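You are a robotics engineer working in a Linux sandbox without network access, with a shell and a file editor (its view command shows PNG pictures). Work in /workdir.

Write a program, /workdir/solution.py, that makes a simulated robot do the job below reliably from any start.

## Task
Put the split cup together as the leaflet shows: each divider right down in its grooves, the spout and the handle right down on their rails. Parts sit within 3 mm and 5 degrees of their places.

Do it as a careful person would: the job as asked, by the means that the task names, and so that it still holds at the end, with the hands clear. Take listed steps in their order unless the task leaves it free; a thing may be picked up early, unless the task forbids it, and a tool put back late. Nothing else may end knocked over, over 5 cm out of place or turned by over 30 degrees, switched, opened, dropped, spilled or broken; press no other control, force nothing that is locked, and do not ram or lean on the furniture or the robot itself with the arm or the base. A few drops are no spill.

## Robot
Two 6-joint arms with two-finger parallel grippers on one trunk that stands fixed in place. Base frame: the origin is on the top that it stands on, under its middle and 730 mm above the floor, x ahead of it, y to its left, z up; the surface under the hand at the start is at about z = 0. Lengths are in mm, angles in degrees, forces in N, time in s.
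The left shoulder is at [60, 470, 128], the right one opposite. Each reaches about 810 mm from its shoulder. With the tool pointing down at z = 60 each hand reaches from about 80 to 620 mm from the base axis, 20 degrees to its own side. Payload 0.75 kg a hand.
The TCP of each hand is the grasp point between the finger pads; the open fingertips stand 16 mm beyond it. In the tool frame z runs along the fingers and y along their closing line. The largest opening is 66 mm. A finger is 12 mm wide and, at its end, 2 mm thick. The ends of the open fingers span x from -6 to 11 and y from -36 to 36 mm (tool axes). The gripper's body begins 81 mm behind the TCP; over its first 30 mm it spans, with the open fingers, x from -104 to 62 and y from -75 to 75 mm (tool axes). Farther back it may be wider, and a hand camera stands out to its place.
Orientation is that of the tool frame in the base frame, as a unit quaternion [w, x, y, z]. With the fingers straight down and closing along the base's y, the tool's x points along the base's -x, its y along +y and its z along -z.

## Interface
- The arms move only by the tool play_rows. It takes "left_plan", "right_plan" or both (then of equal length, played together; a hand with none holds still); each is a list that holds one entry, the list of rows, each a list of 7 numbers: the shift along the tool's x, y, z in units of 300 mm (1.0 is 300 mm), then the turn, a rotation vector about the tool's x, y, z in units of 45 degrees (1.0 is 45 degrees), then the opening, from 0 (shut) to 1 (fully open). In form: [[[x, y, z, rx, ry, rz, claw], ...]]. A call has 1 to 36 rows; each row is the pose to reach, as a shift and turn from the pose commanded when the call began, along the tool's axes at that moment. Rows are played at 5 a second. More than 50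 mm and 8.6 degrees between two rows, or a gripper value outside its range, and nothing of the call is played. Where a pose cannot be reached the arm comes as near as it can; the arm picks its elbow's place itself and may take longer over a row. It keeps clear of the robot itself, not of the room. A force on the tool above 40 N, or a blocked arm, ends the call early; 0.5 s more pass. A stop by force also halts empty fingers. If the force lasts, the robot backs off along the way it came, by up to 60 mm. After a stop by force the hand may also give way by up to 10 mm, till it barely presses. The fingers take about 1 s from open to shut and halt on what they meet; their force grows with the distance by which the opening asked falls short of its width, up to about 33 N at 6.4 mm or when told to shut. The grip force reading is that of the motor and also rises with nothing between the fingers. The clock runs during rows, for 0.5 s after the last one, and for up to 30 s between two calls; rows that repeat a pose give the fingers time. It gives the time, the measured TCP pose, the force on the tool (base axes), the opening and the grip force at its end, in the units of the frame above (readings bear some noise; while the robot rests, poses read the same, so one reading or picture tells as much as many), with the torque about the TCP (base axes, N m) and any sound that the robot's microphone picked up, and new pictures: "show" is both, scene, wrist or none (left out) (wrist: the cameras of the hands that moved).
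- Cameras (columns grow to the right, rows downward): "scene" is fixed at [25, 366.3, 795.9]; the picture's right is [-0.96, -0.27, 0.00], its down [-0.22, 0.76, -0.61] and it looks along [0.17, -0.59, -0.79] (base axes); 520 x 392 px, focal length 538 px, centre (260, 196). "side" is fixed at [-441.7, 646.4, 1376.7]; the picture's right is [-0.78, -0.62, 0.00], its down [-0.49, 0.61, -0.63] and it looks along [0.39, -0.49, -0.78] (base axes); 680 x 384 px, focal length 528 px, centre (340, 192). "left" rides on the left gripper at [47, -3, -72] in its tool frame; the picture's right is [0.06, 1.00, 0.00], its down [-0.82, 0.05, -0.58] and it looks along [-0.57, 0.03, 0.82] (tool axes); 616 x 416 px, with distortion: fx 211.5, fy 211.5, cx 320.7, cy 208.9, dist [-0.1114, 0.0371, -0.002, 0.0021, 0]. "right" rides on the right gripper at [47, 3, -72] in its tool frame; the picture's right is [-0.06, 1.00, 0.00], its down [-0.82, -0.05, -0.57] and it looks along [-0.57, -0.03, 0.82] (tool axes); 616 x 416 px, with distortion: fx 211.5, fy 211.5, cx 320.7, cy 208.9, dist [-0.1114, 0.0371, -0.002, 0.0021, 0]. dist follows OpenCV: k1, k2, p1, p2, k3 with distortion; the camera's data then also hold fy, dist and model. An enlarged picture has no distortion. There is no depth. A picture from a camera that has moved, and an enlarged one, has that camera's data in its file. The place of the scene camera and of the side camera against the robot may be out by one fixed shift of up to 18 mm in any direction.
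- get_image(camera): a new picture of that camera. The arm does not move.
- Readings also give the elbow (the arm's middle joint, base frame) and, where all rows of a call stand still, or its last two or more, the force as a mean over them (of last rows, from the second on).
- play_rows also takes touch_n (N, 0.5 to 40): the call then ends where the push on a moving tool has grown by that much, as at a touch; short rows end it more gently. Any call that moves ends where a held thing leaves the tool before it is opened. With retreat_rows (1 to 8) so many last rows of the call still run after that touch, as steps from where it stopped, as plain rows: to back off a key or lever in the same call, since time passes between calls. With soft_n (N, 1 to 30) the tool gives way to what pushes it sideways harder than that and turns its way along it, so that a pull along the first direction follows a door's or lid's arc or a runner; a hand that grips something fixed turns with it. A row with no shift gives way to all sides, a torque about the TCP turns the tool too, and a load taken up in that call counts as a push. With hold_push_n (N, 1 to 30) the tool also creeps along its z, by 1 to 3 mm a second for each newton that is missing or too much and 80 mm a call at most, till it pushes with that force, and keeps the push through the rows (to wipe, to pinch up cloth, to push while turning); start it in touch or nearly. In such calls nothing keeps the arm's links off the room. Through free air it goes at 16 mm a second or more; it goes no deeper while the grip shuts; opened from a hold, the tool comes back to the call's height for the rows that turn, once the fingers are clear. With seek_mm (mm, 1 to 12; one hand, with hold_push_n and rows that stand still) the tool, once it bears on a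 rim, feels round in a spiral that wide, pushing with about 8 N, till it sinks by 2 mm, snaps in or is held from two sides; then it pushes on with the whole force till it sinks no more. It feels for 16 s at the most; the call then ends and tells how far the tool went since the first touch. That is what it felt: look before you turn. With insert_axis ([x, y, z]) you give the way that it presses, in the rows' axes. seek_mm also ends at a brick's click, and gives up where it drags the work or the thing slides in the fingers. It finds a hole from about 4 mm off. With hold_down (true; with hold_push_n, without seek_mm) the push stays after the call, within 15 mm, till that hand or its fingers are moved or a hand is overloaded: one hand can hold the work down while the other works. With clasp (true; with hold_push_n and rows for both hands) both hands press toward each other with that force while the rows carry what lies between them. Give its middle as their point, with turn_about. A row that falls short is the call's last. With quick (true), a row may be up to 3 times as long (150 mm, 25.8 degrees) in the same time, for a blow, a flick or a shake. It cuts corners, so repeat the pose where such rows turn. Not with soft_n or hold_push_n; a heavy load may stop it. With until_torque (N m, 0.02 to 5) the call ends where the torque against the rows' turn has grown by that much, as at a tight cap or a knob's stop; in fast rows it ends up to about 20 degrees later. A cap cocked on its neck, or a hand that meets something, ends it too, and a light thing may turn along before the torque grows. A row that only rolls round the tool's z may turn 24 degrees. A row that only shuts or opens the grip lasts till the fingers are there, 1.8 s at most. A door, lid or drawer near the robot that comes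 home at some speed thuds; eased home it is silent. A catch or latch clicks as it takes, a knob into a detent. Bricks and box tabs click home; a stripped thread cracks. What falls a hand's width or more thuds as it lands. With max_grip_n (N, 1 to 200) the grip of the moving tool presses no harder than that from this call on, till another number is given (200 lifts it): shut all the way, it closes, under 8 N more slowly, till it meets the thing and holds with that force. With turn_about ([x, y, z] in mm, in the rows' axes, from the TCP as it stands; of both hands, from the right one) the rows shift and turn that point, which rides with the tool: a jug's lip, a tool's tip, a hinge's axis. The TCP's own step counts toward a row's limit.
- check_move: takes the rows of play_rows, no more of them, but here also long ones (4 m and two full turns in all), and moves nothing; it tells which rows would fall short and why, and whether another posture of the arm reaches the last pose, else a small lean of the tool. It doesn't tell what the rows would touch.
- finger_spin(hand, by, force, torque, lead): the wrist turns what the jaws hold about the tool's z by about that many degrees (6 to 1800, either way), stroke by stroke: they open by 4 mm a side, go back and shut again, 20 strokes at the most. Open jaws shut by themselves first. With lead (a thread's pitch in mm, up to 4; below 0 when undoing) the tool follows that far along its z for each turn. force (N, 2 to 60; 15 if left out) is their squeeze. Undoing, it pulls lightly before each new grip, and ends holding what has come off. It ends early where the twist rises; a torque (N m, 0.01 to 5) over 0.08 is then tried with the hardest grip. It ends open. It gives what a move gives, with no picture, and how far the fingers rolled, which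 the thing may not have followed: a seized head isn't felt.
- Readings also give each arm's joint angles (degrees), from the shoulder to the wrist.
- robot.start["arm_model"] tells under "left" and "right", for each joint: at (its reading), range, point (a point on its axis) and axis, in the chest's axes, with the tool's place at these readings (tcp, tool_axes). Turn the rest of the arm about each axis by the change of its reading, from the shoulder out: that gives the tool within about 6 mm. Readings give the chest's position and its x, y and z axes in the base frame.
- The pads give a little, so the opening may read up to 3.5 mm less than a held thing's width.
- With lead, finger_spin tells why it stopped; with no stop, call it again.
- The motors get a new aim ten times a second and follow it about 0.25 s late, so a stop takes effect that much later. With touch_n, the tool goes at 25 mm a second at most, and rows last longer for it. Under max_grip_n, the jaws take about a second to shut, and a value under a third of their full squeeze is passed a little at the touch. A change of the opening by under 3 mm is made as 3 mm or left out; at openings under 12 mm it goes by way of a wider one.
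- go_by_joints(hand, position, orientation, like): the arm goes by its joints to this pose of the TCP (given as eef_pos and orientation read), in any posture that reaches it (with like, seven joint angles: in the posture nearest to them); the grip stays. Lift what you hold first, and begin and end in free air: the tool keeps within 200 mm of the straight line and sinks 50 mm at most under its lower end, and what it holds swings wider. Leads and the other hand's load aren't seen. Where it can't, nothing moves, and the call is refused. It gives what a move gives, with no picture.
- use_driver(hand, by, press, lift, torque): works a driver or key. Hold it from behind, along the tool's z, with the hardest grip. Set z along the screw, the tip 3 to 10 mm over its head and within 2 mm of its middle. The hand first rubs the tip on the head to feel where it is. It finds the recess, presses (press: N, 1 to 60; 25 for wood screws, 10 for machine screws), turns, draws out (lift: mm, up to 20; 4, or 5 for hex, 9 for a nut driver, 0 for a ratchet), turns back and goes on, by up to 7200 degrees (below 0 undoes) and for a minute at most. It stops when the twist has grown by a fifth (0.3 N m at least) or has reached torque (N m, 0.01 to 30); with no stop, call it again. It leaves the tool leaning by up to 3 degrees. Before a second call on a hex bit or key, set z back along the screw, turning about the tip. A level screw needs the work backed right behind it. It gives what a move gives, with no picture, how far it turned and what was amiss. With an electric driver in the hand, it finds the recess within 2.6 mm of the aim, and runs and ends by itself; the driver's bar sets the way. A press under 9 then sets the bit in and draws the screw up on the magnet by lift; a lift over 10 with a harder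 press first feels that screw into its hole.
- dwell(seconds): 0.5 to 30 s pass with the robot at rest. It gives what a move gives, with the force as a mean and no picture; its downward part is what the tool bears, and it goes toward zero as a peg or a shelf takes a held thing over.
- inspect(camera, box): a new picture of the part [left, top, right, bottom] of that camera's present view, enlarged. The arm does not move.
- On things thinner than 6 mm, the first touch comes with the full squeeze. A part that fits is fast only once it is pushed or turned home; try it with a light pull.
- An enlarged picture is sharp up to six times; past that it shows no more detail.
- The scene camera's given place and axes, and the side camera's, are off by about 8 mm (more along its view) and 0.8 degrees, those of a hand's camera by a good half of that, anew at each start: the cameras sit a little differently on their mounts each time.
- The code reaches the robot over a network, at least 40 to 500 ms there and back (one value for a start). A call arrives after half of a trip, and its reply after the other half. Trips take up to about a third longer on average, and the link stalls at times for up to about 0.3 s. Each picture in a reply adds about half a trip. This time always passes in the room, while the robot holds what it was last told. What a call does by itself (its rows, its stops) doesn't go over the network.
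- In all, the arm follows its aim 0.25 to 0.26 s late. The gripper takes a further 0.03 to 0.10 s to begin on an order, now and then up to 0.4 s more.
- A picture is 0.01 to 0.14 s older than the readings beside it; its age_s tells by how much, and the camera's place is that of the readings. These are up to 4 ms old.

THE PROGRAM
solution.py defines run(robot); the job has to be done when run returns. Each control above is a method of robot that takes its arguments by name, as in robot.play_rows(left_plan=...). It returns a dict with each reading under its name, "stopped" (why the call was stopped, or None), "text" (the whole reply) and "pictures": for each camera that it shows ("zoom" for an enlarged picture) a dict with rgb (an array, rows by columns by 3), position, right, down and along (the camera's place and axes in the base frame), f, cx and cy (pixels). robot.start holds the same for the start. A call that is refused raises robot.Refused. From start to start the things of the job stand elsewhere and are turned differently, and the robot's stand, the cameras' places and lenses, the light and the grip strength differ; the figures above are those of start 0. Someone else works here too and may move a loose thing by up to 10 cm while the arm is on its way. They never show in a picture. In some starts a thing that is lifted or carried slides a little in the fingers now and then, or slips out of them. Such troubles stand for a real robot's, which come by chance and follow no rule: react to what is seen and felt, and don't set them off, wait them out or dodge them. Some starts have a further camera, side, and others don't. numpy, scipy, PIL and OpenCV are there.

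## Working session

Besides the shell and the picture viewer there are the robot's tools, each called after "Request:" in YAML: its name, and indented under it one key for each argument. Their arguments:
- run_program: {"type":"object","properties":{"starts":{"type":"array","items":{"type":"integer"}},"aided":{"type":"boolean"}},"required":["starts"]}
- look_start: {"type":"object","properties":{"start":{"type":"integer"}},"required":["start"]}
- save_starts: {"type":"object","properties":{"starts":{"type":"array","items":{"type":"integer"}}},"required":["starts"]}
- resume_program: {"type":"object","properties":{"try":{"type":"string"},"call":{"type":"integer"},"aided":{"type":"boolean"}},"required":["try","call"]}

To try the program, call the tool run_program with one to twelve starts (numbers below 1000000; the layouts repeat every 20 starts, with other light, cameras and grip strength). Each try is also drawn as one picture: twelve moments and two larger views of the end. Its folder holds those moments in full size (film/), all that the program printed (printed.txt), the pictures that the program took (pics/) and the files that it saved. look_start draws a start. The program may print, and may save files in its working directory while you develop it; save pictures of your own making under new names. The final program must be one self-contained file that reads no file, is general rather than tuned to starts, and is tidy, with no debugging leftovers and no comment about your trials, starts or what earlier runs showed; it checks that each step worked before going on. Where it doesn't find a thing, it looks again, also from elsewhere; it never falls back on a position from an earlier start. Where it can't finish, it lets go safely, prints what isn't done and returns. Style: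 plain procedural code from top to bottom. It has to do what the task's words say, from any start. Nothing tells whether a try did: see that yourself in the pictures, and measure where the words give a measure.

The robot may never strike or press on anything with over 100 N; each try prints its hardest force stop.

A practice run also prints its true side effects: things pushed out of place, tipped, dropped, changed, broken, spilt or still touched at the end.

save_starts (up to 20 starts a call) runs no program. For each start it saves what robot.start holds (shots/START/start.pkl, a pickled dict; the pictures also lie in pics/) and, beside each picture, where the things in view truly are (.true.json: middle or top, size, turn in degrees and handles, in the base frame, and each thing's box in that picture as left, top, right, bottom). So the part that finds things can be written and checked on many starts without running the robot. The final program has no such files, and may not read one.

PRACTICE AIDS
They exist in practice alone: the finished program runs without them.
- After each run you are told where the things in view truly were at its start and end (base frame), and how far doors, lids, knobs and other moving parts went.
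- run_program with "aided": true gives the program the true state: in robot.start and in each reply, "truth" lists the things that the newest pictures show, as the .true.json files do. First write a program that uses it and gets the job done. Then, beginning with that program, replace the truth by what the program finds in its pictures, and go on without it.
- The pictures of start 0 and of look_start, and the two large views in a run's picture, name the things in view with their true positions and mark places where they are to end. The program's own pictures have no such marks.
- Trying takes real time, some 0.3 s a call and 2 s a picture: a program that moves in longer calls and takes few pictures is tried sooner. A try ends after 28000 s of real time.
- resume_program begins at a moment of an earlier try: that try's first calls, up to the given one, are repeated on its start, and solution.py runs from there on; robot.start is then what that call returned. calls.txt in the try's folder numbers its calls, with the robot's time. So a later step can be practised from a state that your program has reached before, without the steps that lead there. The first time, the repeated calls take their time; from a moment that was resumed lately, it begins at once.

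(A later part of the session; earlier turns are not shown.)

```bash
cd /workdir && cat src/40_paths* src/50_survey*
```

```text
# ---------------------------------------------------------------- keeping clear, and looking

COVER_TOP = 110
ROOM = {"table": (TABLE, np.eye(4)), "pole": (POLE, np.eye(4)), "walls": (WALLS, np.eye(4))}


def fingers(pose, opening):
    return [(FINGERS[side], pose @ shift(0, side * opening / 2, 0)) for side in (-1, 1)]


def body(arm, angles, opening=None):
    """The arm's shapes at these angles: fingers, palm, links and what it holds."""
    frames = chain(arm, angles)
    load = [(arm["load"]["form"], frames[6] @ arm["grasp"])] if arm["load"] else []
    return (fingers(frames[6], arm["width"] if opening is None else opening)
            + [(PALM, frames[6]), (FOREARM, frames[2]), (UPPER_ARM, frames[1])] + load)


def other_arm(arm):
    return ARMS["left" if arm["name"] == "right" else "right"]


def lying_about(but=None):
    return [(part["form"], part["pose"]) for part in PARTS if part["pose"] is not None and part is not but]


def obstacles(arm):
    """What an arm on its way keeps clear of; the cover lies over all that stands on the board."""
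    return ([ROOM[name] for name in ("table", "pole", "walls", "cover", "leaflet") if name in ROOM]
            + [piece for piece in lying_about() if carry(piece[1], piece[0]["cloud"])[:, 2].max() > COVER_TOP]
            + body(other_arm(arm), joints(other_arm(arm))))


def margin(arm):
    return 15 if len(arm["sightings"]) > 2 else 30


def route(arm, goal):
    """The shortest clear way to these joint angles by a few raised postures, as a list of stops, or None."""
    things, start = obstacles(arm), joints(arm)
    least = min([margin(arm)] + [clearance(body(arm, angles), things) - 1 for angles in (start, goal)])
    raised = [angles - [0, lift, 0, 0, 0, 0] for angles in (start, goal, (start + goal) / 2) for lift in (10, 25, 45)]
    stops = [start, goal] + [angles for angles in raised if angles[1] > LOW[1]] + [resting(arm)]
    free = {}

    def clear(i, j):
        if (i, j) not in free:
            count = 3 + int((abs(stops[j] - stops[i]) * [10, 10, 8, 4, 5, 2]).sum() / 35)
            free[i, j] = all(clearance(body(arm, angles), things, least + 1) > least
                             for angles in np.linspace(stops[i], stops[j], count)[1:])
        return free[i, j]

    ways = [(0, *between, 1) for count in range(4) for between in itertools.permutations(range(2, len(stops)), count)]
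    for way in sorted(ways, key=lambda way: sum(abs(stops[i] - stops[j]).max() + 10 for i, j in zip(way, way[1:]))):
        if all(clear(i, j) for i, j in zip(way, way[1:])):
            return [stops[i] for i in way]
    return None


def travel(arm, goal):
    stops = route(arm, goal)
    return stops is not None and follow(arm, [angles for a, b in zip(stops, stops[1:]) for angles in swing(arm, a, b)], rest=2)


def resting(arm):
    return angles_for(arm, shift(270, 0.85 * arm["shoulder"][1], 300) @ turn("y", 180))


def park(arm):
    return abs(joints(arm) - resting(arm)).max() < 3 or travel(arm, resting(arm))


def direction(azimuth, elevation):
    return (turn("z", azimuth) @ turn("y", -elevation))[:3, 0]


OUTLOOKS = np.array([turn("z", azimuth) @ turn("y", -90 - elevation) @ turn("z", roll)
                     for elevation in range(15, 86, 10) for azimuth in range(0, 360, 15) for roll in range(0, 360, 30)])


def vantage(arm, points, wish, distance, back=None, but=None, avoid=(), lean=12):
    """Takes the hand's camera to a free place that shows these points, from near the direction wished for.

    back: the way wished for the picture's top. but: a part that doesn't count as being in the way of the view.
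    """
    target, offers = points.mean(0), []
    to_tool = turn("y", lean) @ shift(*-arm["mount"][:3, 3])
    for outlook in OUTLOOKS[-OUTLOOKS[:, :3, 2] @ wish > 0.35]:
        eye = target - distance * outlook[:3, 2]
        angles = reach(arm, frame(eye, outlook[:3, :3]) @ to_tool)
        if angles is not None:
            effort = 0.06 * abs(angles - joints(arm)).max() + (0 if back is None else 25 * norm(outlook[:3, 0] - back))
            offers.append((np.degrees(np.arccos(min(-outlook[:3, 2] @ wish, 1))) + effort, eye, angles))
    things, fair = obstacles(arm) + list(avoid), []
    screens = [ROOM[name] for name in ("cup", "pole") if name in ROOM] + lying_about(but)
    screens += body(other_arm(arm), joints(other_arm(arm)))[:5]
    for cost, eye, angles in sorted(offers, key=lambda offer: offer[0]):
        if len(fair) >= 60 or fair and cost > min(offer[0] for offer in fair) + 5:
            break
        if clearance(body(arm, angles), things) > margin(arm) + 5:
            fair.append((cost + 90 * hidden(screens, eye, points).mean(), angles))
    return any(travel(arm, angles) for _, angles in sorted(fair, key=lambda offer: offer[0])[:4])


def snap(name, centre=None, radius=0):
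    """An enlarged picture of a ball about this centre, or all that the camera sees. None if it is out of view."""
    lens = ROBOT["is"].start["pictures"][name]
    pose = tool(ARMS[name]) @ eye_in_tool(ARMS[name]) if name in ARMS else camera_pose(lens)
    middle = half = np.array(lens["rgb"].shape[1::-1]) / 2
    if centre is not None:
        local = carry(inv(pose), centre)
        rays = (local[:2] + radius * np.array([[1, 0], [-1, 0], [0, 1], [0, -1]])) / max(local[2], 1)
        square, (k1, k2) = (rays ** 2).sum(1, keepdims=True), lens.get("dist", [0, 0])[:2]
        spots = rays * (1 + k1 * square + k2 * square ** 2) * lens["f"] + [lens["cx"], lens["cy"]]
        if (abs(spots.mean(0) - middle) > half).any():
            return None
        half = half * np.clip((np.ptp(spots, axis=0) / half / 2).max(), 1 / 6, 1)
        middle = np.clip((spots.min(0) + spots.max(0)) / 2, half, 2 * middle - half)
    reply = ROBOT["is"].inspect(camera=name, box=np.r_[middle - half, middle + half].tolist())
    view = view_of(reply["pictures"]["zoom"], pose)
    view["camera"] = name
    view["robot"] = [piece for arm in ARMS.values() for piece in body(arm, joints(arm))[:2 if arm["name"] == name else 5]]
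    view["robot"] += [(PEDESTAL, frame(arm["shoulder"])) for arm in ARMS.values()]
    view["screens"] = list(view["robot"])
    PICS.append(dict(pic=reply["pictures"]["zoom"], pose=pose, cam=name, truth=reply.get("truth"), tag=ROBOT.get("tag"), robot=[p for _, p in view["robot"]], arms={n: dict(read=a["read"], q=joints(a), tool=tool(a), width=a["width"], errors=a["errors"]) for n, a in ARMS.items()}))  #dbg
    view["n"] = len(PICS) - 1  #dbg
    return view


# ---------------------------------------------------------------- the cup, and the arms' calibration

RIM = CUP["edges"][CUP["edges"][:, 0, 2] > 79.5]
WHITE = {}
SLIDE = np.array([1, 1, 0, 0, 0, 1]) + 1e-3


def cup_pose():
    return ROOM["cup"][1]


def peaks(poses, scores, count, apart):
    """The best few poses that lie apart from each other."""
    best = []
    while len(best) < count and scores.max() > -np.inf:
        best.append(poses[scores.argmax()])
        scores = np.where(norm(poses[:, :3, 3] - best[-1][:3, 3], axis=1) < apart, -np.inf, scores)
    return best


def cup_places(view):
    """Where the picture shows a bright ring of the rim's size."""
    poses = np.array([shift(x, y, BOARD_TOP) for x in range(90, 480, 4) for y in range(-300, 300, 4)])
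    ring = RIM[::10, 0] * [1, 1, 0]
    ring = unit(ring[norm(ring, axis=1) > 42])
    inner, rim, outer = (read_map(view["tone"], pixels(view, poses[:, None, :3, 3] + radius * ring + 80 * UP)).mean(2)
                         for radius in (35, 42.5, 50))
    scores = (np.clip(rim - inner, -0.3, 0.2) + np.clip(rim - outer, -0.3, 0.2)).mean(1)
    return peaks(poses, scores, 3, 40)


def fit_cup(view, guesses, doubt, turns, blurs=(12, 6, 3)):
    """The rim first, then the turn of the grooves."""
    pose = fit(CUP, guesses, [view], doubt, blurs, tries=3, lead=RIM)[0]
    return max((refine(CUP, pose @ turn("z", angle), [view], doubt, (8, 6, 5, 4, 3, 3)) for angle in turns),
               key=lambda result: result[1])


def find_cup():
    """The cup's pose by the first camera that shows it, or None."""
    for name in ROBOT["is"].start["pictures"]:
        if name in ARMS:
            follow(ARMS[name], swing(ARMS[name], joints(ARMS[name]), angles_for(ARMS[name], OVER_ALL)), rest=1)
        for place in cup_places(snap(name)):
            view = snap(name, carry(place, (0, 0, 45)), 90)
            if view:
                pose, share = fit_cup(view, scatter(place, 5 * SLIDE, place[:3, 3], 500), 10 * SLIDE, range(0, 360, 6))
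                log("cup", name, pose[:3, 3], heading(pose), share)  #dbg
                if share > 0.6:
                    WHITE[name] = whiteness(view, pose)
                    return shift(*pose[:2, 3], BOARD_TOP) @ turn("z", heading(pose))
        if name in ARMS:
            park(ARMS[name])
    return None


def whiteness(view, cup):
    """The colour of the cup's rim in this picture."""
    ring = unit(RIM[:, 0] * [1, 1, 0]) * 42.5 + 80 * UP
    return np.median(read_map(view["rgb"], pixels(view, carry(cup, ring))[None])[0], 0)


def sight_cup(arm):
    """Finds where the hand's camera truly is, by the cup, and calibrates the arm anew. Gives the picture, or None."""
    cup, known, doubt = cup_pose(), len(arm["sightings"]), [20, 20, 20, 6, 6, 6]
    pose = cup
    if not known:
        view = snap(arm["name"], carry(cup, (0, 0, 55)), 125)
        guesses = scatter(cup, [15, 15, 8, 4, 4, 4], view["pose"][:3, 3], 5000)
        rim = carry(fit(CUP, guesses, [view], doubt, blurs=(10, 5, 3), tries=3, lead=RIM)[0], 80 * UP)
        pose = frame(rim - 80 * UP, cup[:3, :3])
    view = snap(arm["name"], carry(pose, (0, 0, 55)), 80)
    if view is None:
        return None
    guesses = scatter(pose, [6, 6, 6, 3, 3, 1], carry(pose, 80 * UP), 3000)
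    pose, share = fit_cup(view, guesses, doubt, range(-18, 19, 2) if known < 3 else range(-6, 7, 3))
    seen = cup @ inv(pose) @ view["pose"]
    log("sight", arm["name"], view["n"], round(share, 2), offset(view["pose"], seen))  #dbg
    if share < 0.76:
        return None
    WHITE[arm["name"]] = whiteness(view, pose)
    view["pose"] = seen
    arm["sightings"].append((arm["read"], seen))
    calibrate(arm)
    return view


def calibrate_on_cup(arm):
    """Looks at the cup from several sides and with several turns of the wrist. Gives the pictures that served."""
    side, views = np.sign(arm["shoulder"][1]), []
    rim = carry(cup_pose(), RIM[::24, 0] + UP)
    for azimuth, elevation, back in ((110, 55, 180), (90, 45, 90), (55, 55, 0), (90, 80, -45), (145, 55, 225), (100, 70, 130),
                                     (70, 65, 180), (130, 70, 45), (100, 55, -90)):
        if len(views) < 6 and vantage(arm, rim, direction(side * azimuth, elevation), 200 if views else 230,
                                      direction(side * back, 0)):
            views += filter(None, [sight_cup(arm)])
    log("errors", arm["errors"])  #dbg
    return views


def place_cup(pose):
    """Enters the cup and its board. Till the leaflet is found, the hands stay out of the space behind the board."""
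    ROOM.update(cup=(CUP_OUTSIDE, pose), board=(BOARD, pose), peg=(PEG, pose), cover=(COVER, pose), leaflet=(BEHIND, frame(pose[:3, 3])))


def move_cup(motion, views):
    """Corrects the cup's place, and with it the places of the cameras that saw it."""
    place_cup(motion @ cup_pose())
    for view in views:
        view["pose"] = motion @ view["pose"]
    for arm in ARMS.values():
        arm["sightings"] = [(read, motion @ seen) for read, seen in arm["sightings"]]
        if arm["sightings"]:
            calibrate(arm)


COVER = shape([box(-110, 200, -290, 290, -20, COVER_TOP - BOARD_TOP)], spacing=30)
BEHIND = shape([slab(150, 400, -400, 400, 0) + slab(290, 400, -400, 400, 270)], spacing=30)
OVER_ALL = shift(300, 0, 280) @ turn("y", 180)
```

```bash
cd /workdir && cat src/55_finding* src/60_planning*
```

```text
# ---------------------------------------------------------------- finding the leaflet and the parts

def look_over_all(slant=0):
    """Wide pictures of the whole board by both hands."""
    for arm in ARMS.values():
        side = np.sign(arm["shoulder"][1])
        vantage(arm, carry(cup_pose(), [[50, 60 * side, 115]]), direction(side * (110 + slant) + 35, 70 - abs(slant) / 3), 260, direction(180, 0))
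    for arm in ARMS.values():
        sight_cup(arm)
    return [snap(name) for name in ARMS]


def outline(view, pieces):
    """Where these placed shapes lie in the picture."""
    mask = np.zeros(view["rgb"].shape[:2], np.uint8)
    for form, pose in pieces:
        for lump in form["lumps"]:
            points = carry(pose, lump)
            if (points - view["pose"][:3, 3]).dot(view["pose"][:3, 2]).max() > 0:
                cv2.fillConvexPoly(mask, cv2.convexHull((8 * pixels(view, points).clip(-9999, 9999)).astype(np.int32)), 1, shift=3)
    return mask


def robot_in(view):
    if "robot" not in view["maps"]:
        size = 3 + 2 * int(view["f"] / 70)
        view["maps"]["robot"] = cv2.dilate(outline(view, view["robot"]), np.ones((size, size))) > 0
    return view["maps"]["robot"]


def coloured(view, colour):
    """Where the picture has the colour of a part."""
    if colour not in view["maps"]:
        tone = np.log((cv2.GaussianBlur(view["rgb"].astype(np.float32), (0, 0), 1) + 6) / WHITE[view["camera"]])
        red, blue = tone[..., 0] - tone[..., 1], tone[..., 2] - tone[..., 1]
        if colour == "black":
            mask = (tone.max(2) < -1.15) & (np.hypot(red, blue) < 0.25) & ~robot_in(view)
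        else:
            mask = {"teal": (red < -0.18) & (abs(blue) < -0.5 * red), "blue": (blue > 0.24) & (blue > -0.55 * red) & (red < -0.05),
                    "red": (red > 0.42) & (blue > -0.8 * red), "yellow": (blue < -0.48) & (red > 0.08) & (red < -0.5 * blue)}[colour]
        view["maps"][colour] = mask.astype(np.float32)
    return view["maps"][colour]


def find_leaflet(views):
    """The leaflet's pose, by the step from its white margin to what lies round it; None if it isn't seen."""
    slope = unit(np.array([148.0, 0, 258]))
    inner, outer = (np.array([[0, y, 4] + inset * slope for y in range(-200, 201, 20)]
                             + [[0, side * (210 - inset), 4] + up * slope for side in (-1, 1) for up in range(20, 290, 25)])
                    for inset in (5, -7))

    def scores(poses):
        total = 0
        for view in views:
            spots = [pixels(view, ring @ poses[:, :3, :3].transpose(0, 2, 1) + poses[:, None, :3, 3]) for ring in (inner, outer)]
            blue = np.where(robot_in(view), np.nan, view["tone"][..., 2]).astype(np.float32)
            step = np.clip(read_map(blue, spots[0]) - read_map(blue, spots[1]), -0.1, 0.15)
            total = total + np.nansum(step * within(view, spots[0]) * within(view, spots[1]), 1)
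        return total

    grid = np.array([(x, y, 0, 0, 0, angle) for x in range(140, 330, 6) for y in range(-220, 221, 10) for angle in range(-21, 22, 2)])
    poses = shift(*cup_pose()[:2, 3], 0) @ twist(grid, (0, 0, 0))
    for spread in (3, 2, 1):
        best = poses[np.argsort(-scores(poses))[:30]]
        poses = np.concatenate([scatter(pose, spread * SLIDE * [1, 2, 1, 1, 1, 0.4], pose[:3, 3], 60) for pose in best])
    pose, share = refine(LEAFLET, best[0], views, 3 * SLIDE, (3, 3, 2, 2))
    log("leaflet", best[0][:3, 3], pose[:3, 3], heading(pose), scores(best[:1]), share)  #dbg
    return pose if scores(best[:1])[0] > 2 else None


def spots_of(part, views, count=3):
    """The likeliest places of a thing of the part's colour: where all pictures that show the place have that colour."""
    tall = part["form"]["high"][2]
    grid = np.stack(np.meshgrid(np.arange(-220, 300, 5), np.arange(-400, 400, 5), (8, 20, 35, 0.6 * tall + BOARD_TOP, 105)), -1)
    points = grid.reshape(len(grid), -1, 3) + cup_pose()[:3, 3] * [1, 1, 0]
    votes = []
    for view in views:
        mask = cv2.dilate(coloured(view, part["colour"]), np.ones((3, 3)))
        misleading = [ROOM["leaflet"], ROOM["pole"]] + [ROOM["cup"]] * (part["colour"] == "black")
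        alike = [(other["form"], other["pose"]) for other in PARTS if other["colour"] == part["colour"] and other["pose"] is not None]
        mask = mask * (1 - 0.8 * outline(view, misleading)) * (1 - cv2.dilate(outline(view, alike), np.ones((5, 5))))
        blur = 0.3 * part["form"]["radius"] * view["f"] / norm(view["pose"][:3, 3] - cup_pose()[:3, 3])
        spots = pixels(view, points)
        shown = within(view, spots) & (read_map(robot_in(view).astype(np.float32), spots) < 0.5)
        votes.append(np.where(shown, read_map(cv2.GaussianBlur(mask.astype(np.float32), (0, 0), blur), spots), np.nan).ravel())
    seen = np.isfinite(votes).sum(0)
    scores = np.exp(np.nansum(np.log(np.add(votes, 0.005)), 0) / np.maximum(seen, 1)) * np.array([0, 0.3, 1, 1, 1])[seen]
    points = points.reshape(-1, 3)
    for arm in ARMS.values():
        scores[norm((points - arm["shoulder"])[:, :2], axis=1) < 145] = 0
    if ROOM["leaflet"][0] is LEAFLET:
        local = carry(inv(ROOM["leaflet"][1]), points)
        scores[(local[:, 0] - 0.574 * local[:, 2] > -4) & (abs(local[:, 1]) < 215)] = 0
    best = []
    while len(best) < count and scores.max() > 0.03:
        best.append(points[scores.argmax()])
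        log("spot", part["name"], best[-1], round(scores.max(), 2))  #dbg
        scores[norm((points - best[-1])[:, :2], axis=1) < 55] = 0
    return best


def resting_poses(form):
    """The shape on each face that it can lie on, with its middle over the origin."""
    corners = np.concatenate(form["lumps"])
    hull, faces = ConvexHull(corners), []
    for plane in hull.equations:
        face = corners[abs(corners @ plane[:3] + plane[3]) < 0.05]
        if np.linalg.svd(face - face.mean(0), compute_uv=False)[1] > 2 and all(plane[:3] @ other[:3] < 0.999 for other in faces):
            faces.append(plane)
    poses = [frame(axes=Rotation.align_vectors([-UP], [plane[:3]])[0].as_matrix()) for plane in faces]
    return [shift(*-carry(pose, form["middle"])[:2], -carry(pose, corners)[:, 2].min()) @ pose for pose in poses]


def blob_near(view, part, spot):
    """The patch of the part's colour at about this place, and a small copy of the view that shows it."""
    mask = cv2.morphologyEx(coloured(view, part["colour"]), cv2.MORPH_OPEN, np.ones((3, 3))).astype(np.uint8)
    count, labels, sizes, centres = cv2.connectedComponentsWithStats(mask)
    per_mm = view["f"] / norm(view["pose"][:3, 3] - spot)
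    worth = sizes[1:, 4] / per_mm ** 2 * np.exp(-(norm(centres[1:] - pixels(view, spot), axis=1) / per_mm / part["form"]["radius"] / 1.3) ** 2)
    if count < 2 or worth.max() < 30:
        return None
    scale = 1.5 / per_mm
    small = cv2.resize((labels == 1 + worth.argmax()).astype(np.float32), None, fx=scale, fy=scale, interpolation=cv2.INTER_AREA)
    blind = cv2.resize(robot_in(view).astype(np.float32), small.shape[::-1])
    return {"rgb": small, "seen": 1 - blind, "f": view["f"] * scale, "centre": (view["centre"] + 0.5) * scale - 0.5,
            "pose": view["pose"], "middle": centroid(small)}


def centroid(mask):
    moments = cv2.moments(mask)
    return np.array([moments["m10"], moments["m01"]]) / max(moments["m00"], 1e-6)


def meeting_point(blobs, spots, near):
    """The point that best lies on the rays through these pixels."""
    stiffness, pull = np.diag([1e-4, 1e-4, 1e-2]), near * [1e-4, 1e-4, 1e-2]
    for blob, spot in zip(blobs, spots):
        ray = unit(blob["pose"][:3, :3] @ np.r_[(spot - blob["centre"]) / blob["f"], 1])
        across = np.eye(3) - np.outer(ray, ray)
        stiffness, pull = stiffness + across, pull + across @ blob["pose"][:3, 3]
    return np.linalg.solve(stiffness, pull)


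def overlap(form, pose, blobs):
    drawn = [outline(blob, [(form, pose)]) * blob["seen"] for blob in blobs]
    return np.mean([np.minimum(mask, blob["rgb"]).sum() / np.maximum(mask, blob["rgb"]).sum() for mask, blob in zip(drawn, blobs)])


def pose_from_blobs(part, views, spot):
    """Tries the part's outline in many attitudes on the patches of its colour, then fits its edges. Gives (pose, worth)."""
    form = part["form"]
    blobs = list(filter(None, (blob_near(view, part, spot) for view in views)))
    if not blobs:
        return None, 0
    centre = meeting_point(blobs, [blob["middle"] for blob in blobs], spot)

    def placed(pose):
        pose = shift(*centre - carry(pose, form["middle"])) @ pose
        drawn = [centroid(outline(blob, [(form, pose)])) for blob in blobs]
        pose = shift(*centre - meeting_point(blobs, drawn, centre)) @ pose
        return overlap(form, pose, blobs), pose

    resting = [turn("z", angle) @ pose for pose in resting_poses(form) for angle in range(0, 360, 6)]
    tumbled = [frame(axes=axes) for axes in Rotation.random(1500, random_state=CHANCE).as_matrix()]
    best = None, 0
    for attitudes in (resting, tumbled):
        tried, starts = sorted(map(placed, attitudes), key=lambda result: -result[0]), []
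        for _, pose in tried:
            if len(starts) < 12 and all(norm(offset(pose, other @ twin)[3:]) > 10 for other in starts for twin in part["twins"]):
                starts.append(pose)
        for pose in starts:
            pose, share = fit(form, scatter(pose, [3, 3, 4, 3, 3, 3], centre, 200), views, [8, 8, 8, 8, 8, 8], blurs=(8, 4), tries=1)
            worth = (2 * share + overlap(form, pose, blobs)) / 3
            best = max(best, (pose, worth), key=lambda result: result[1])
        log("  blobs", len(blobs), "iou", round(tried[0][0], 2), "worth", round(best[1], 2), "iou", round(overlap(form, best[0], blobs), 2))  #dbg
        if best[1] > 0.78:
            break
    return best


def look_at(name, part, centre, spare=25):
    """An enlarged picture of the part's surroundings, with all else that is known as screens."""
    view = snap(name, centre, part["form"]["radius"] + spare)
    if view:
        view["screens"] += lying_about(part) + [piece for key, piece in ROOM.items() if key == "cup" or key.startswith("stand")]
    return view


def nearer_arm(spot):
    return min(ARMS.values(), key=lambda arm: norm(arm["shoulder"] - spot))


def look_closely(part, spot):
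    """Two pictures of a place from different sides."""
    arm, views = nearer_arm(spot), []
    park(other_arm(arm))
    side = np.sign(arm["shoulder"][1])
    for azimuth, elevation in ((85, 65), (165, 55)):
        if vantage(arm, spot + CHANCE.uniform(-15, 15, (12, 3)) + 10 * UP, direction(side * azimuth, elevation), 250 - spot[2] / 2, but=part):
            views += filter(None, [look_at(arm["name"], part, spot)])
    return views


def rested(form, pose):
    """The pose set level on the board or the table, if it is nearly so; one that bridges the two is only kept out of them."""
    middle = carry(pose, form["middle"])
    lying = max(resting_poses(form), key=lambda option: option[2, :3] @ pose[2, :3])
    lean = Rotation.align_vectors([UP], [pose[:3, :3] @ lying[2, :3]])[0]
    if lean.magnitude() < np.radians(3):
        pose = twist(np.r_[0, 0, 0, lean.as_rotvec(degrees=True)], middle) @ pose
    points = carry(pose, form["cloud"])
    over_board = depth_outside(BOARD["planes"], carry(inv(ROOM["board"][1]), points * [1, 1, 0] + BOARD_TOP / 2 * UP)) < -1.5
    height = (points[:, 2] - BOARD_TOP * over_board).min()
    return shift(0, 0, -height) @ pose if height < 6 else pose


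def adopt(part, views, spot):
    """Fits the part at this spot; keeps the pose if it is good and no other part is there."""
    pose, worth = pose_from_blobs(part, views, spot)
    if worth < (0.66 if part["colour"] == "black" else 0.7):
        return False
    middle, lowest = carry(pose, part["form"]["middle"]), carry(pose, part["form"]["cloud"])[:, 2].min()
    log("found", part["name"], [v["n"] for v in views], round(worth, 2), middle, round(heading(pose), 1), pose[2, :3], round(lowest, 1))  #dbg
    spots = [pixels(view, carry(pose, part["form"]["cloud"])) for view in views]
    shown = max((within(view, at) & (read_map(robot_in(view) * np.float32(1), at[None])[0] < 0.5)).mean() for view, at in zip(views, spots))
    if lowest < -8 or shown < 0.75 or any(norm(carry(place, form["middle"]) - middle) < 8 for form, place in lying_about(part)):
        return False
    pose = rested(part["form"], pose)
    part["pose"] = max((pose @ twin for twin in part["twins"]), key=lambda option: option[2, 2])
    if "divider" in part["name"] and pose[2, 2] > 0.98 and lowest < BOARD_TOP + 6 and norm(middle[:2] - cup_pose()[:2, 3]) > 60:
        ROOM["stand %d %d" % tuple(middle[:2] / 20)] = STAND, shift(*pose[:2, 3], BOARD_TOP) @ turn("z", heading(pose))
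    return True


def find_parts(parts, wide=None):
    """Looks for those parts from above and, where that isn't enough, from close by and from other sides."""
    for part in parts:
        part["pose"] = None
    for slant in (0, 40, -35):
        wide = wide or look_over_all(slant)
        for closely in (False, True):
            for part in parts:
                for spot in spots_of(part, wide, 3 if closely else 1) if part["pose"] is None else ():
                    views = look_closely(part, spot) if closely else [look_at(name, part, spot) for name in ARMS]
                    views = [view for view in views if view and blob_near(view, part, spot)]
                    if len(views) > 1 - closely and adopt(part, views, spot):
                        break
        if all(part["pose"] is not None for part in parts):
            return True
        wide = None
    return False


# ---------------------------------------------------------------- choosing a grasp

TIP = np.array([2.3, 0, 17])
SAFE = COVER_TOP + 18
BALL = shape([prism(2, 5, 9)])


def grasps(part):
    """All ways in which the fingers fit on the part: the tool's pose in the part's frame, and how far they may open."""
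    if "grasps" not in part:
        part["grasps"], itself = [], [(part["form"], np.eye(4))]
        twins = [twin for twin in part["twins"] if twin[2, 2] < 0] + [np.eye(4)]
        for place, angle, deep, flip in itertools.product(part["grips"], range(0, 360, 10), (7, 4, 1.4, -2), (0, 180)):
            width, way = place["size"][1], turn("y", angle)
            bite = deep + (place["size"] / 2 / (abs(way[:3, 2]) + 1e-6)).min()
            hand = place["frame"] @ way @ turn("z", flip) @ shift(-TIP[0], 0, deep - TIP[2])
            if bite < 2.5 or clearance(fingers(hand, width + 1), itself, 1) < 0.2:
                continue
            spares = [spare for spare in (18, 11, 6) if width + spare <= 66 and all(
                clearance(fingers(hand @ shift(0, 0, -back), width + spare), itself, 3) > 2 for back in (0, 8, 20))]
            part["grasps"] += [{"hand": twin @ hand, "width": width, "spares": spares, "bite": bite,
                                "cost": place["cost"] + 120 / bite + 2 * (7 - deep)} for twin in twins if spares]
    return part["grasps"]


def slant(pose):
    return np.degrees(np.arccos(np.clip(-pose[2, 2], -1, 1)))


def strain(arm, pose, lean=1):
    """A cost for a leaning tool and for joints near their ends; infinite where the pose is out of reach."""
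    angles = reach(arm, pose) if lean * slant(pose) < 62 else None
    if angles is None:
        return np.inf
    return lean * (0.2 * slant(pose) + 0.008 * slant(pose) ** 2) + 60 / (1.5 + leeway(arm, angles) / 2)


def surroundings(part):
    """The floor, and all else that the hand has to keep off when it is down among the things."""
    floor = [ROOM["table"], ROOM["board"]]
    return floor, [piece for name, piece in ROOM.items() if name not in ("table", "board", "cover")] + lying_about(part)


def backed_out(hand):
    """The pose back along the tool's axis at which the fingertips are above all things."""
    return hand @ shift(0, 0, -max(60, (SAFE + 8 - carry(hand, TIP)[2]) / max(-hand[2, 2], 0.4)))


def way_in(arm, part, hand, grasp, more=()):
    """The cost of the straight way along the tool's axis to or from this pose, and the opening for it; or None."""
    floor, things = surroundings(part)
    things, far = things + list(more), norm(backed_out(hand)[:3, 3] - hand[:3, 3])
    postures = [reach(arm, hand @ shift(0, 0, -back)) for back in (0, 12, 30, *np.arange(far, 40, -30))]
    if any(angles is None for angles in postures) or np.ptp(postures, axis=0).max() > 90:
        return None
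    best = None
    for spare in grasp["spares"]:
        opening = grasp["width"] + spare
        under = clearance(fingers(hand, opening), floor, 8)
        beside = under > -0.3 and min(clearance(fingers(hand @ shift(0, 0, -back), opening), things, 10) for back in (0, 6, 14, 25, 45, 70))
        if beside > 1.5:
            best = min(filter(None, (best, (12 / (under + 1) + 30 / beside + 90 / spare, opening))))
    room = best and min(clearance(body(dict(arm, load=None), angles)[2:], floor + things, 25) for angles in postures)
    return (best[0] + 150 / room, best[1]) if best and room > 9 else None


def way_up(arm, part, pose, hand):
    """Stops for the tool that lift the part from this pose to above all things; None if there are none."""
    _, things = surroundings(part)
    first = 31 if pose[2, 2] > 0.99 else 14
    rise = max(first, SAFE - min(carry(pose, part["form"]["cloud"])[:, 2].min(), carry(hand, TIP)[2] - 8))
    near = min(2, clearance([(part["form"], pose)], things, 3) - 0.5)
    for rest in (UP, hand[:3, 2] / hand[2, 2]):
        motions = [shift(*first * UP + rest * (rise - first) * share) for share in (0, 0.25, 0.5, 0.75, 1)]
        postures = [reach(arm, motion @ hand) for motion in motions]
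        if all(angles is not None for angles in postures) and np.ptp(postures, axis=0).max() < 90 and all(
                clearance(body(dict(arm, load=None), angles, 10), things, 3) > 1.5
                and clearance([(part["form"], motion @ pose)], things, 3) > near
                for angles, motion in zip(postures, motions)):
            return [motions[0] @ hand, motions[-1] @ hand]
    return None


def taking(arm, part, grasp, pose):
    """How this grasp would take the part at this pose, or set it down there; None if it can't."""
    hand = pose @ grasp["hand"]
    way = strain(arm, hand) < np.inf and way_in(arm, part, hand, grasp)
    lift = way and way_up(arm, part, pose, hand)
    if not lift:
        return None
    return {"cost": way[0] + strain(arm, hand), "arm": arm, "grasp": grasp, "pose": pose, "opening": way[1], "lift": lift}


def seats(part):
    return [cup_pose() @ part["seat"] @ twin for twin in part["twins"]]


def hovering(part, seat):
    return shift(0, 0, SAFE - BOARD_TOP - part["seat"][2, 3]) @ seat


def seating(arm, part, grasp, seat=None):
    """How this grasp would put the part on its seat: the height to let go at, and the opening; None if it can't."""
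    _, things = surroundings(part)
    ways = []
    for seat in seats(part) if seat is None else [seat]:
        hand = seat @ grasp["hand"]
        effort = max(strain(arm, hand), strain(arm, hovering(part, seat) @ grasp["hand"]))
        for short in (1, 5, 10, 16, 24, 34) if effort < np.inf else ():
            if part["entry"] - short < 12 or ways and 3 * short + effort + 12 > min(way["cost"] for way in ways):
                break
            way = way_in(arm, part, shift(0, 0, short) @ hand, grasp)
            if way and all(clearance(fingers(shift(0, 0, short + more) @ hand, grasp["width"]), things, 2) > 1.5 for more in (8, 20, 40)):
                ways.append({"cost": way[0] + effort + 3 * short, "arm": arm, "grasp": grasp, "seat": seat, "short": short, "opening": way[1]})
    return cheapest(ways)


def cheapest(ways):
    return min(filter(None, ways), key=lambda way: way["cost"], default=None)


def best_seatings(arm, part):
    """Some of the best grasps of this arm for seating the part, with a few for each grip."""
    offers = [(grasp["cost"] + min(strain(arm, seat @ grasp["hand"]) for seat in seats(part)), grasp) for grasp in grasps(part)]
    ways = []
    for effort, grasp in sorted(offers, key=lambda offer: offer[0]):
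        if effort < 110 and sum(way["grasp"]["width"] == grasp["width"] for way in ways) < 14:
            ways += filter(None, [seating(arm, part, grasp)])
    return sorted(ways, key=lambda way: way["cost"] + way["grasp"]["cost"])


def meetings(giver, first, second):
    """Poses of a part in the air at which two hands, given in its frame, would come to it from their own sides."""
    across = unit(first[:3, 2] - second[:3, 2])
    up = unit(np.cross(across, np.cross(across, first[:3, 2] + second[:3, 2] + 0.01 * first[:3, 0])))
    back = inv(frame((first[:3, 3] + second[:3, 3]) / 2, np.c_[across, np.cross(up, across), up]))
    side = np.sign(giver["shoulder"][1])
    return [shift(x, 0, z) @ turn("z", -side * azimuth) @ turn("y", pitch) @ turn("x", roll) @ back for x, z, azimuth, pitch, roll in
            itertools.product((210, 280), (190, 240), range(50, 131, 20), (-20, 0, 20), range(0, 360, 30))]


def passing(giver, part, grasp, seatings):
    """How the part would go from this grasp into one of the other hand that seats it; None if it can't."""
    def hand_shapes(one):
        return fingers(one["hand"], one["width"] + one["spares"][-1]) + [(PALM, one["hand"])]

    taker = other_arm(giver)
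    for way in seatings:
        new = way["grasp"]
        if grasp["hand"][:3, 2] @ new["hand"][:3, 2] > 0.5 or clearance(hand_shapes(grasp), hand_shapes(new), 4) < 3:
            continue
        offers = [(strain(giver, pose @ grasp["hand"], 0) + strain(taker, pose @ new["hand"], 0), pose)
                  for pose in meetings(giver, grasp["hand"], new["hand"])]
        for effort, pose in sorted(offers, key=lambda offer: offer[0])[:12]:
            if effort == np.inf:
                break
            holds = [body(dict(arm, load=None), reach(arm, pose @ one["hand"]), one["width"]) for arm, one in ((giver, grasp), (taker, new))]
            comes = way_in(taker, part, pose @ new["hand"], new, holds[0])
            goes = comes and way_in(giver, part, pose @ grasp["hand"], grasp, holds[1])
            if goes and clearance(holds[0] + holds[1] + [(part["form"], pose)], [ROOM["cover"]]) > 15:
                return {"cost": 30 + way["cost"] + new["cost"] + 0.5 * (effort + comes[0] + goes[0]), "meeting": pose,
                        "grasp": new, "opening": comes[1], "letting go": goes[1]}
    return None


def setting_down(arm, part, grasp, attitude):
    """How the part would be set down in this attitude at the most open place on the board; None if it can't."""
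    form, things = part["form"], surroundings(part)[1]
    places = [carry(cup_pose(), (x, y, 0)) for x in range(-60, 101, 20) for y in range(-220, 221, 20)]
    places.sort(key=lambda place: 0.05 * norm(place[:2] - [240, 0]) - clearance([(BALL, frame(place))], things, form["radius"] + 15))
    lying = frame(axes=attitude[:3, :3])
    lying = shift(*-carry(lying, form["middle"])[:2], -carry(lying, form["cloud"])[:, 2].min()) @ lying
    for place in places[:40]:
        poses = [frame(place) @ turn("z", angle) @ lying for angle in range(0, 360, 30)]
        way = cheapest(taking(arm, part, grasp, pose) for pose in poses if clearance([(form, pose)], things, 6) > 5)
        if way:
            return way
    return None


def plan_for(part):
    """The best way to take the part: with a grasp that seats it, or else one from which the other hand can take it."""
    offers = [(grasp["cost"] + strain(arm, part["pose"] @ grasp["hand"]), arm, grasp) for arm in ARMS.values() for grasp in grasps(part)]
    offers = [(cost, min(strain(arm, seat @ grasp["hand"]) for seat in seats(part)), arm, grasp) for cost, arm, grasp in offers if cost < np.inf]
    plans = []
    for first, second, arm, grasp in sorted(offers, key=lambda offer: offer[0] + offer[1]):
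        take = second < np.inf and len(plans) < 16 and taking(arm, part, grasp, part["pose"])
        then = take and seating(arm, part, grasp)
        if then:
            plans.append(dict(take, cost=grasp["cost"] + take["cost"] + then["cost"], then=then))
    if plans and cheapest(plans)["cost"] < 170:
        return cheapest(plans)
    takes = [taking(arm, part, grasp, part["pose"]) for _, _, arm, grasp in sorted(offers, key=lambda offer: offer[0])[:250]]
    seatings, passes = {name: best_seatings(arm, part) for name, arm in ARMS.items()}, 0
    for take in sorted(filter(None, takes), key=lambda take: take["cost"] + take["grasp"]["cost"])[:40]:
        then = passes < 4 and passing(take["arm"], part, take["grasp"], seatings[other_arm(take["arm"])["name"]])
        plans.append(dict(take, cost=take["grasp"]["cost"] + take["cost"] + (then["cost"] if then else 999), then=then))
        passes += bool(then)
    return cheapest(plans)
```

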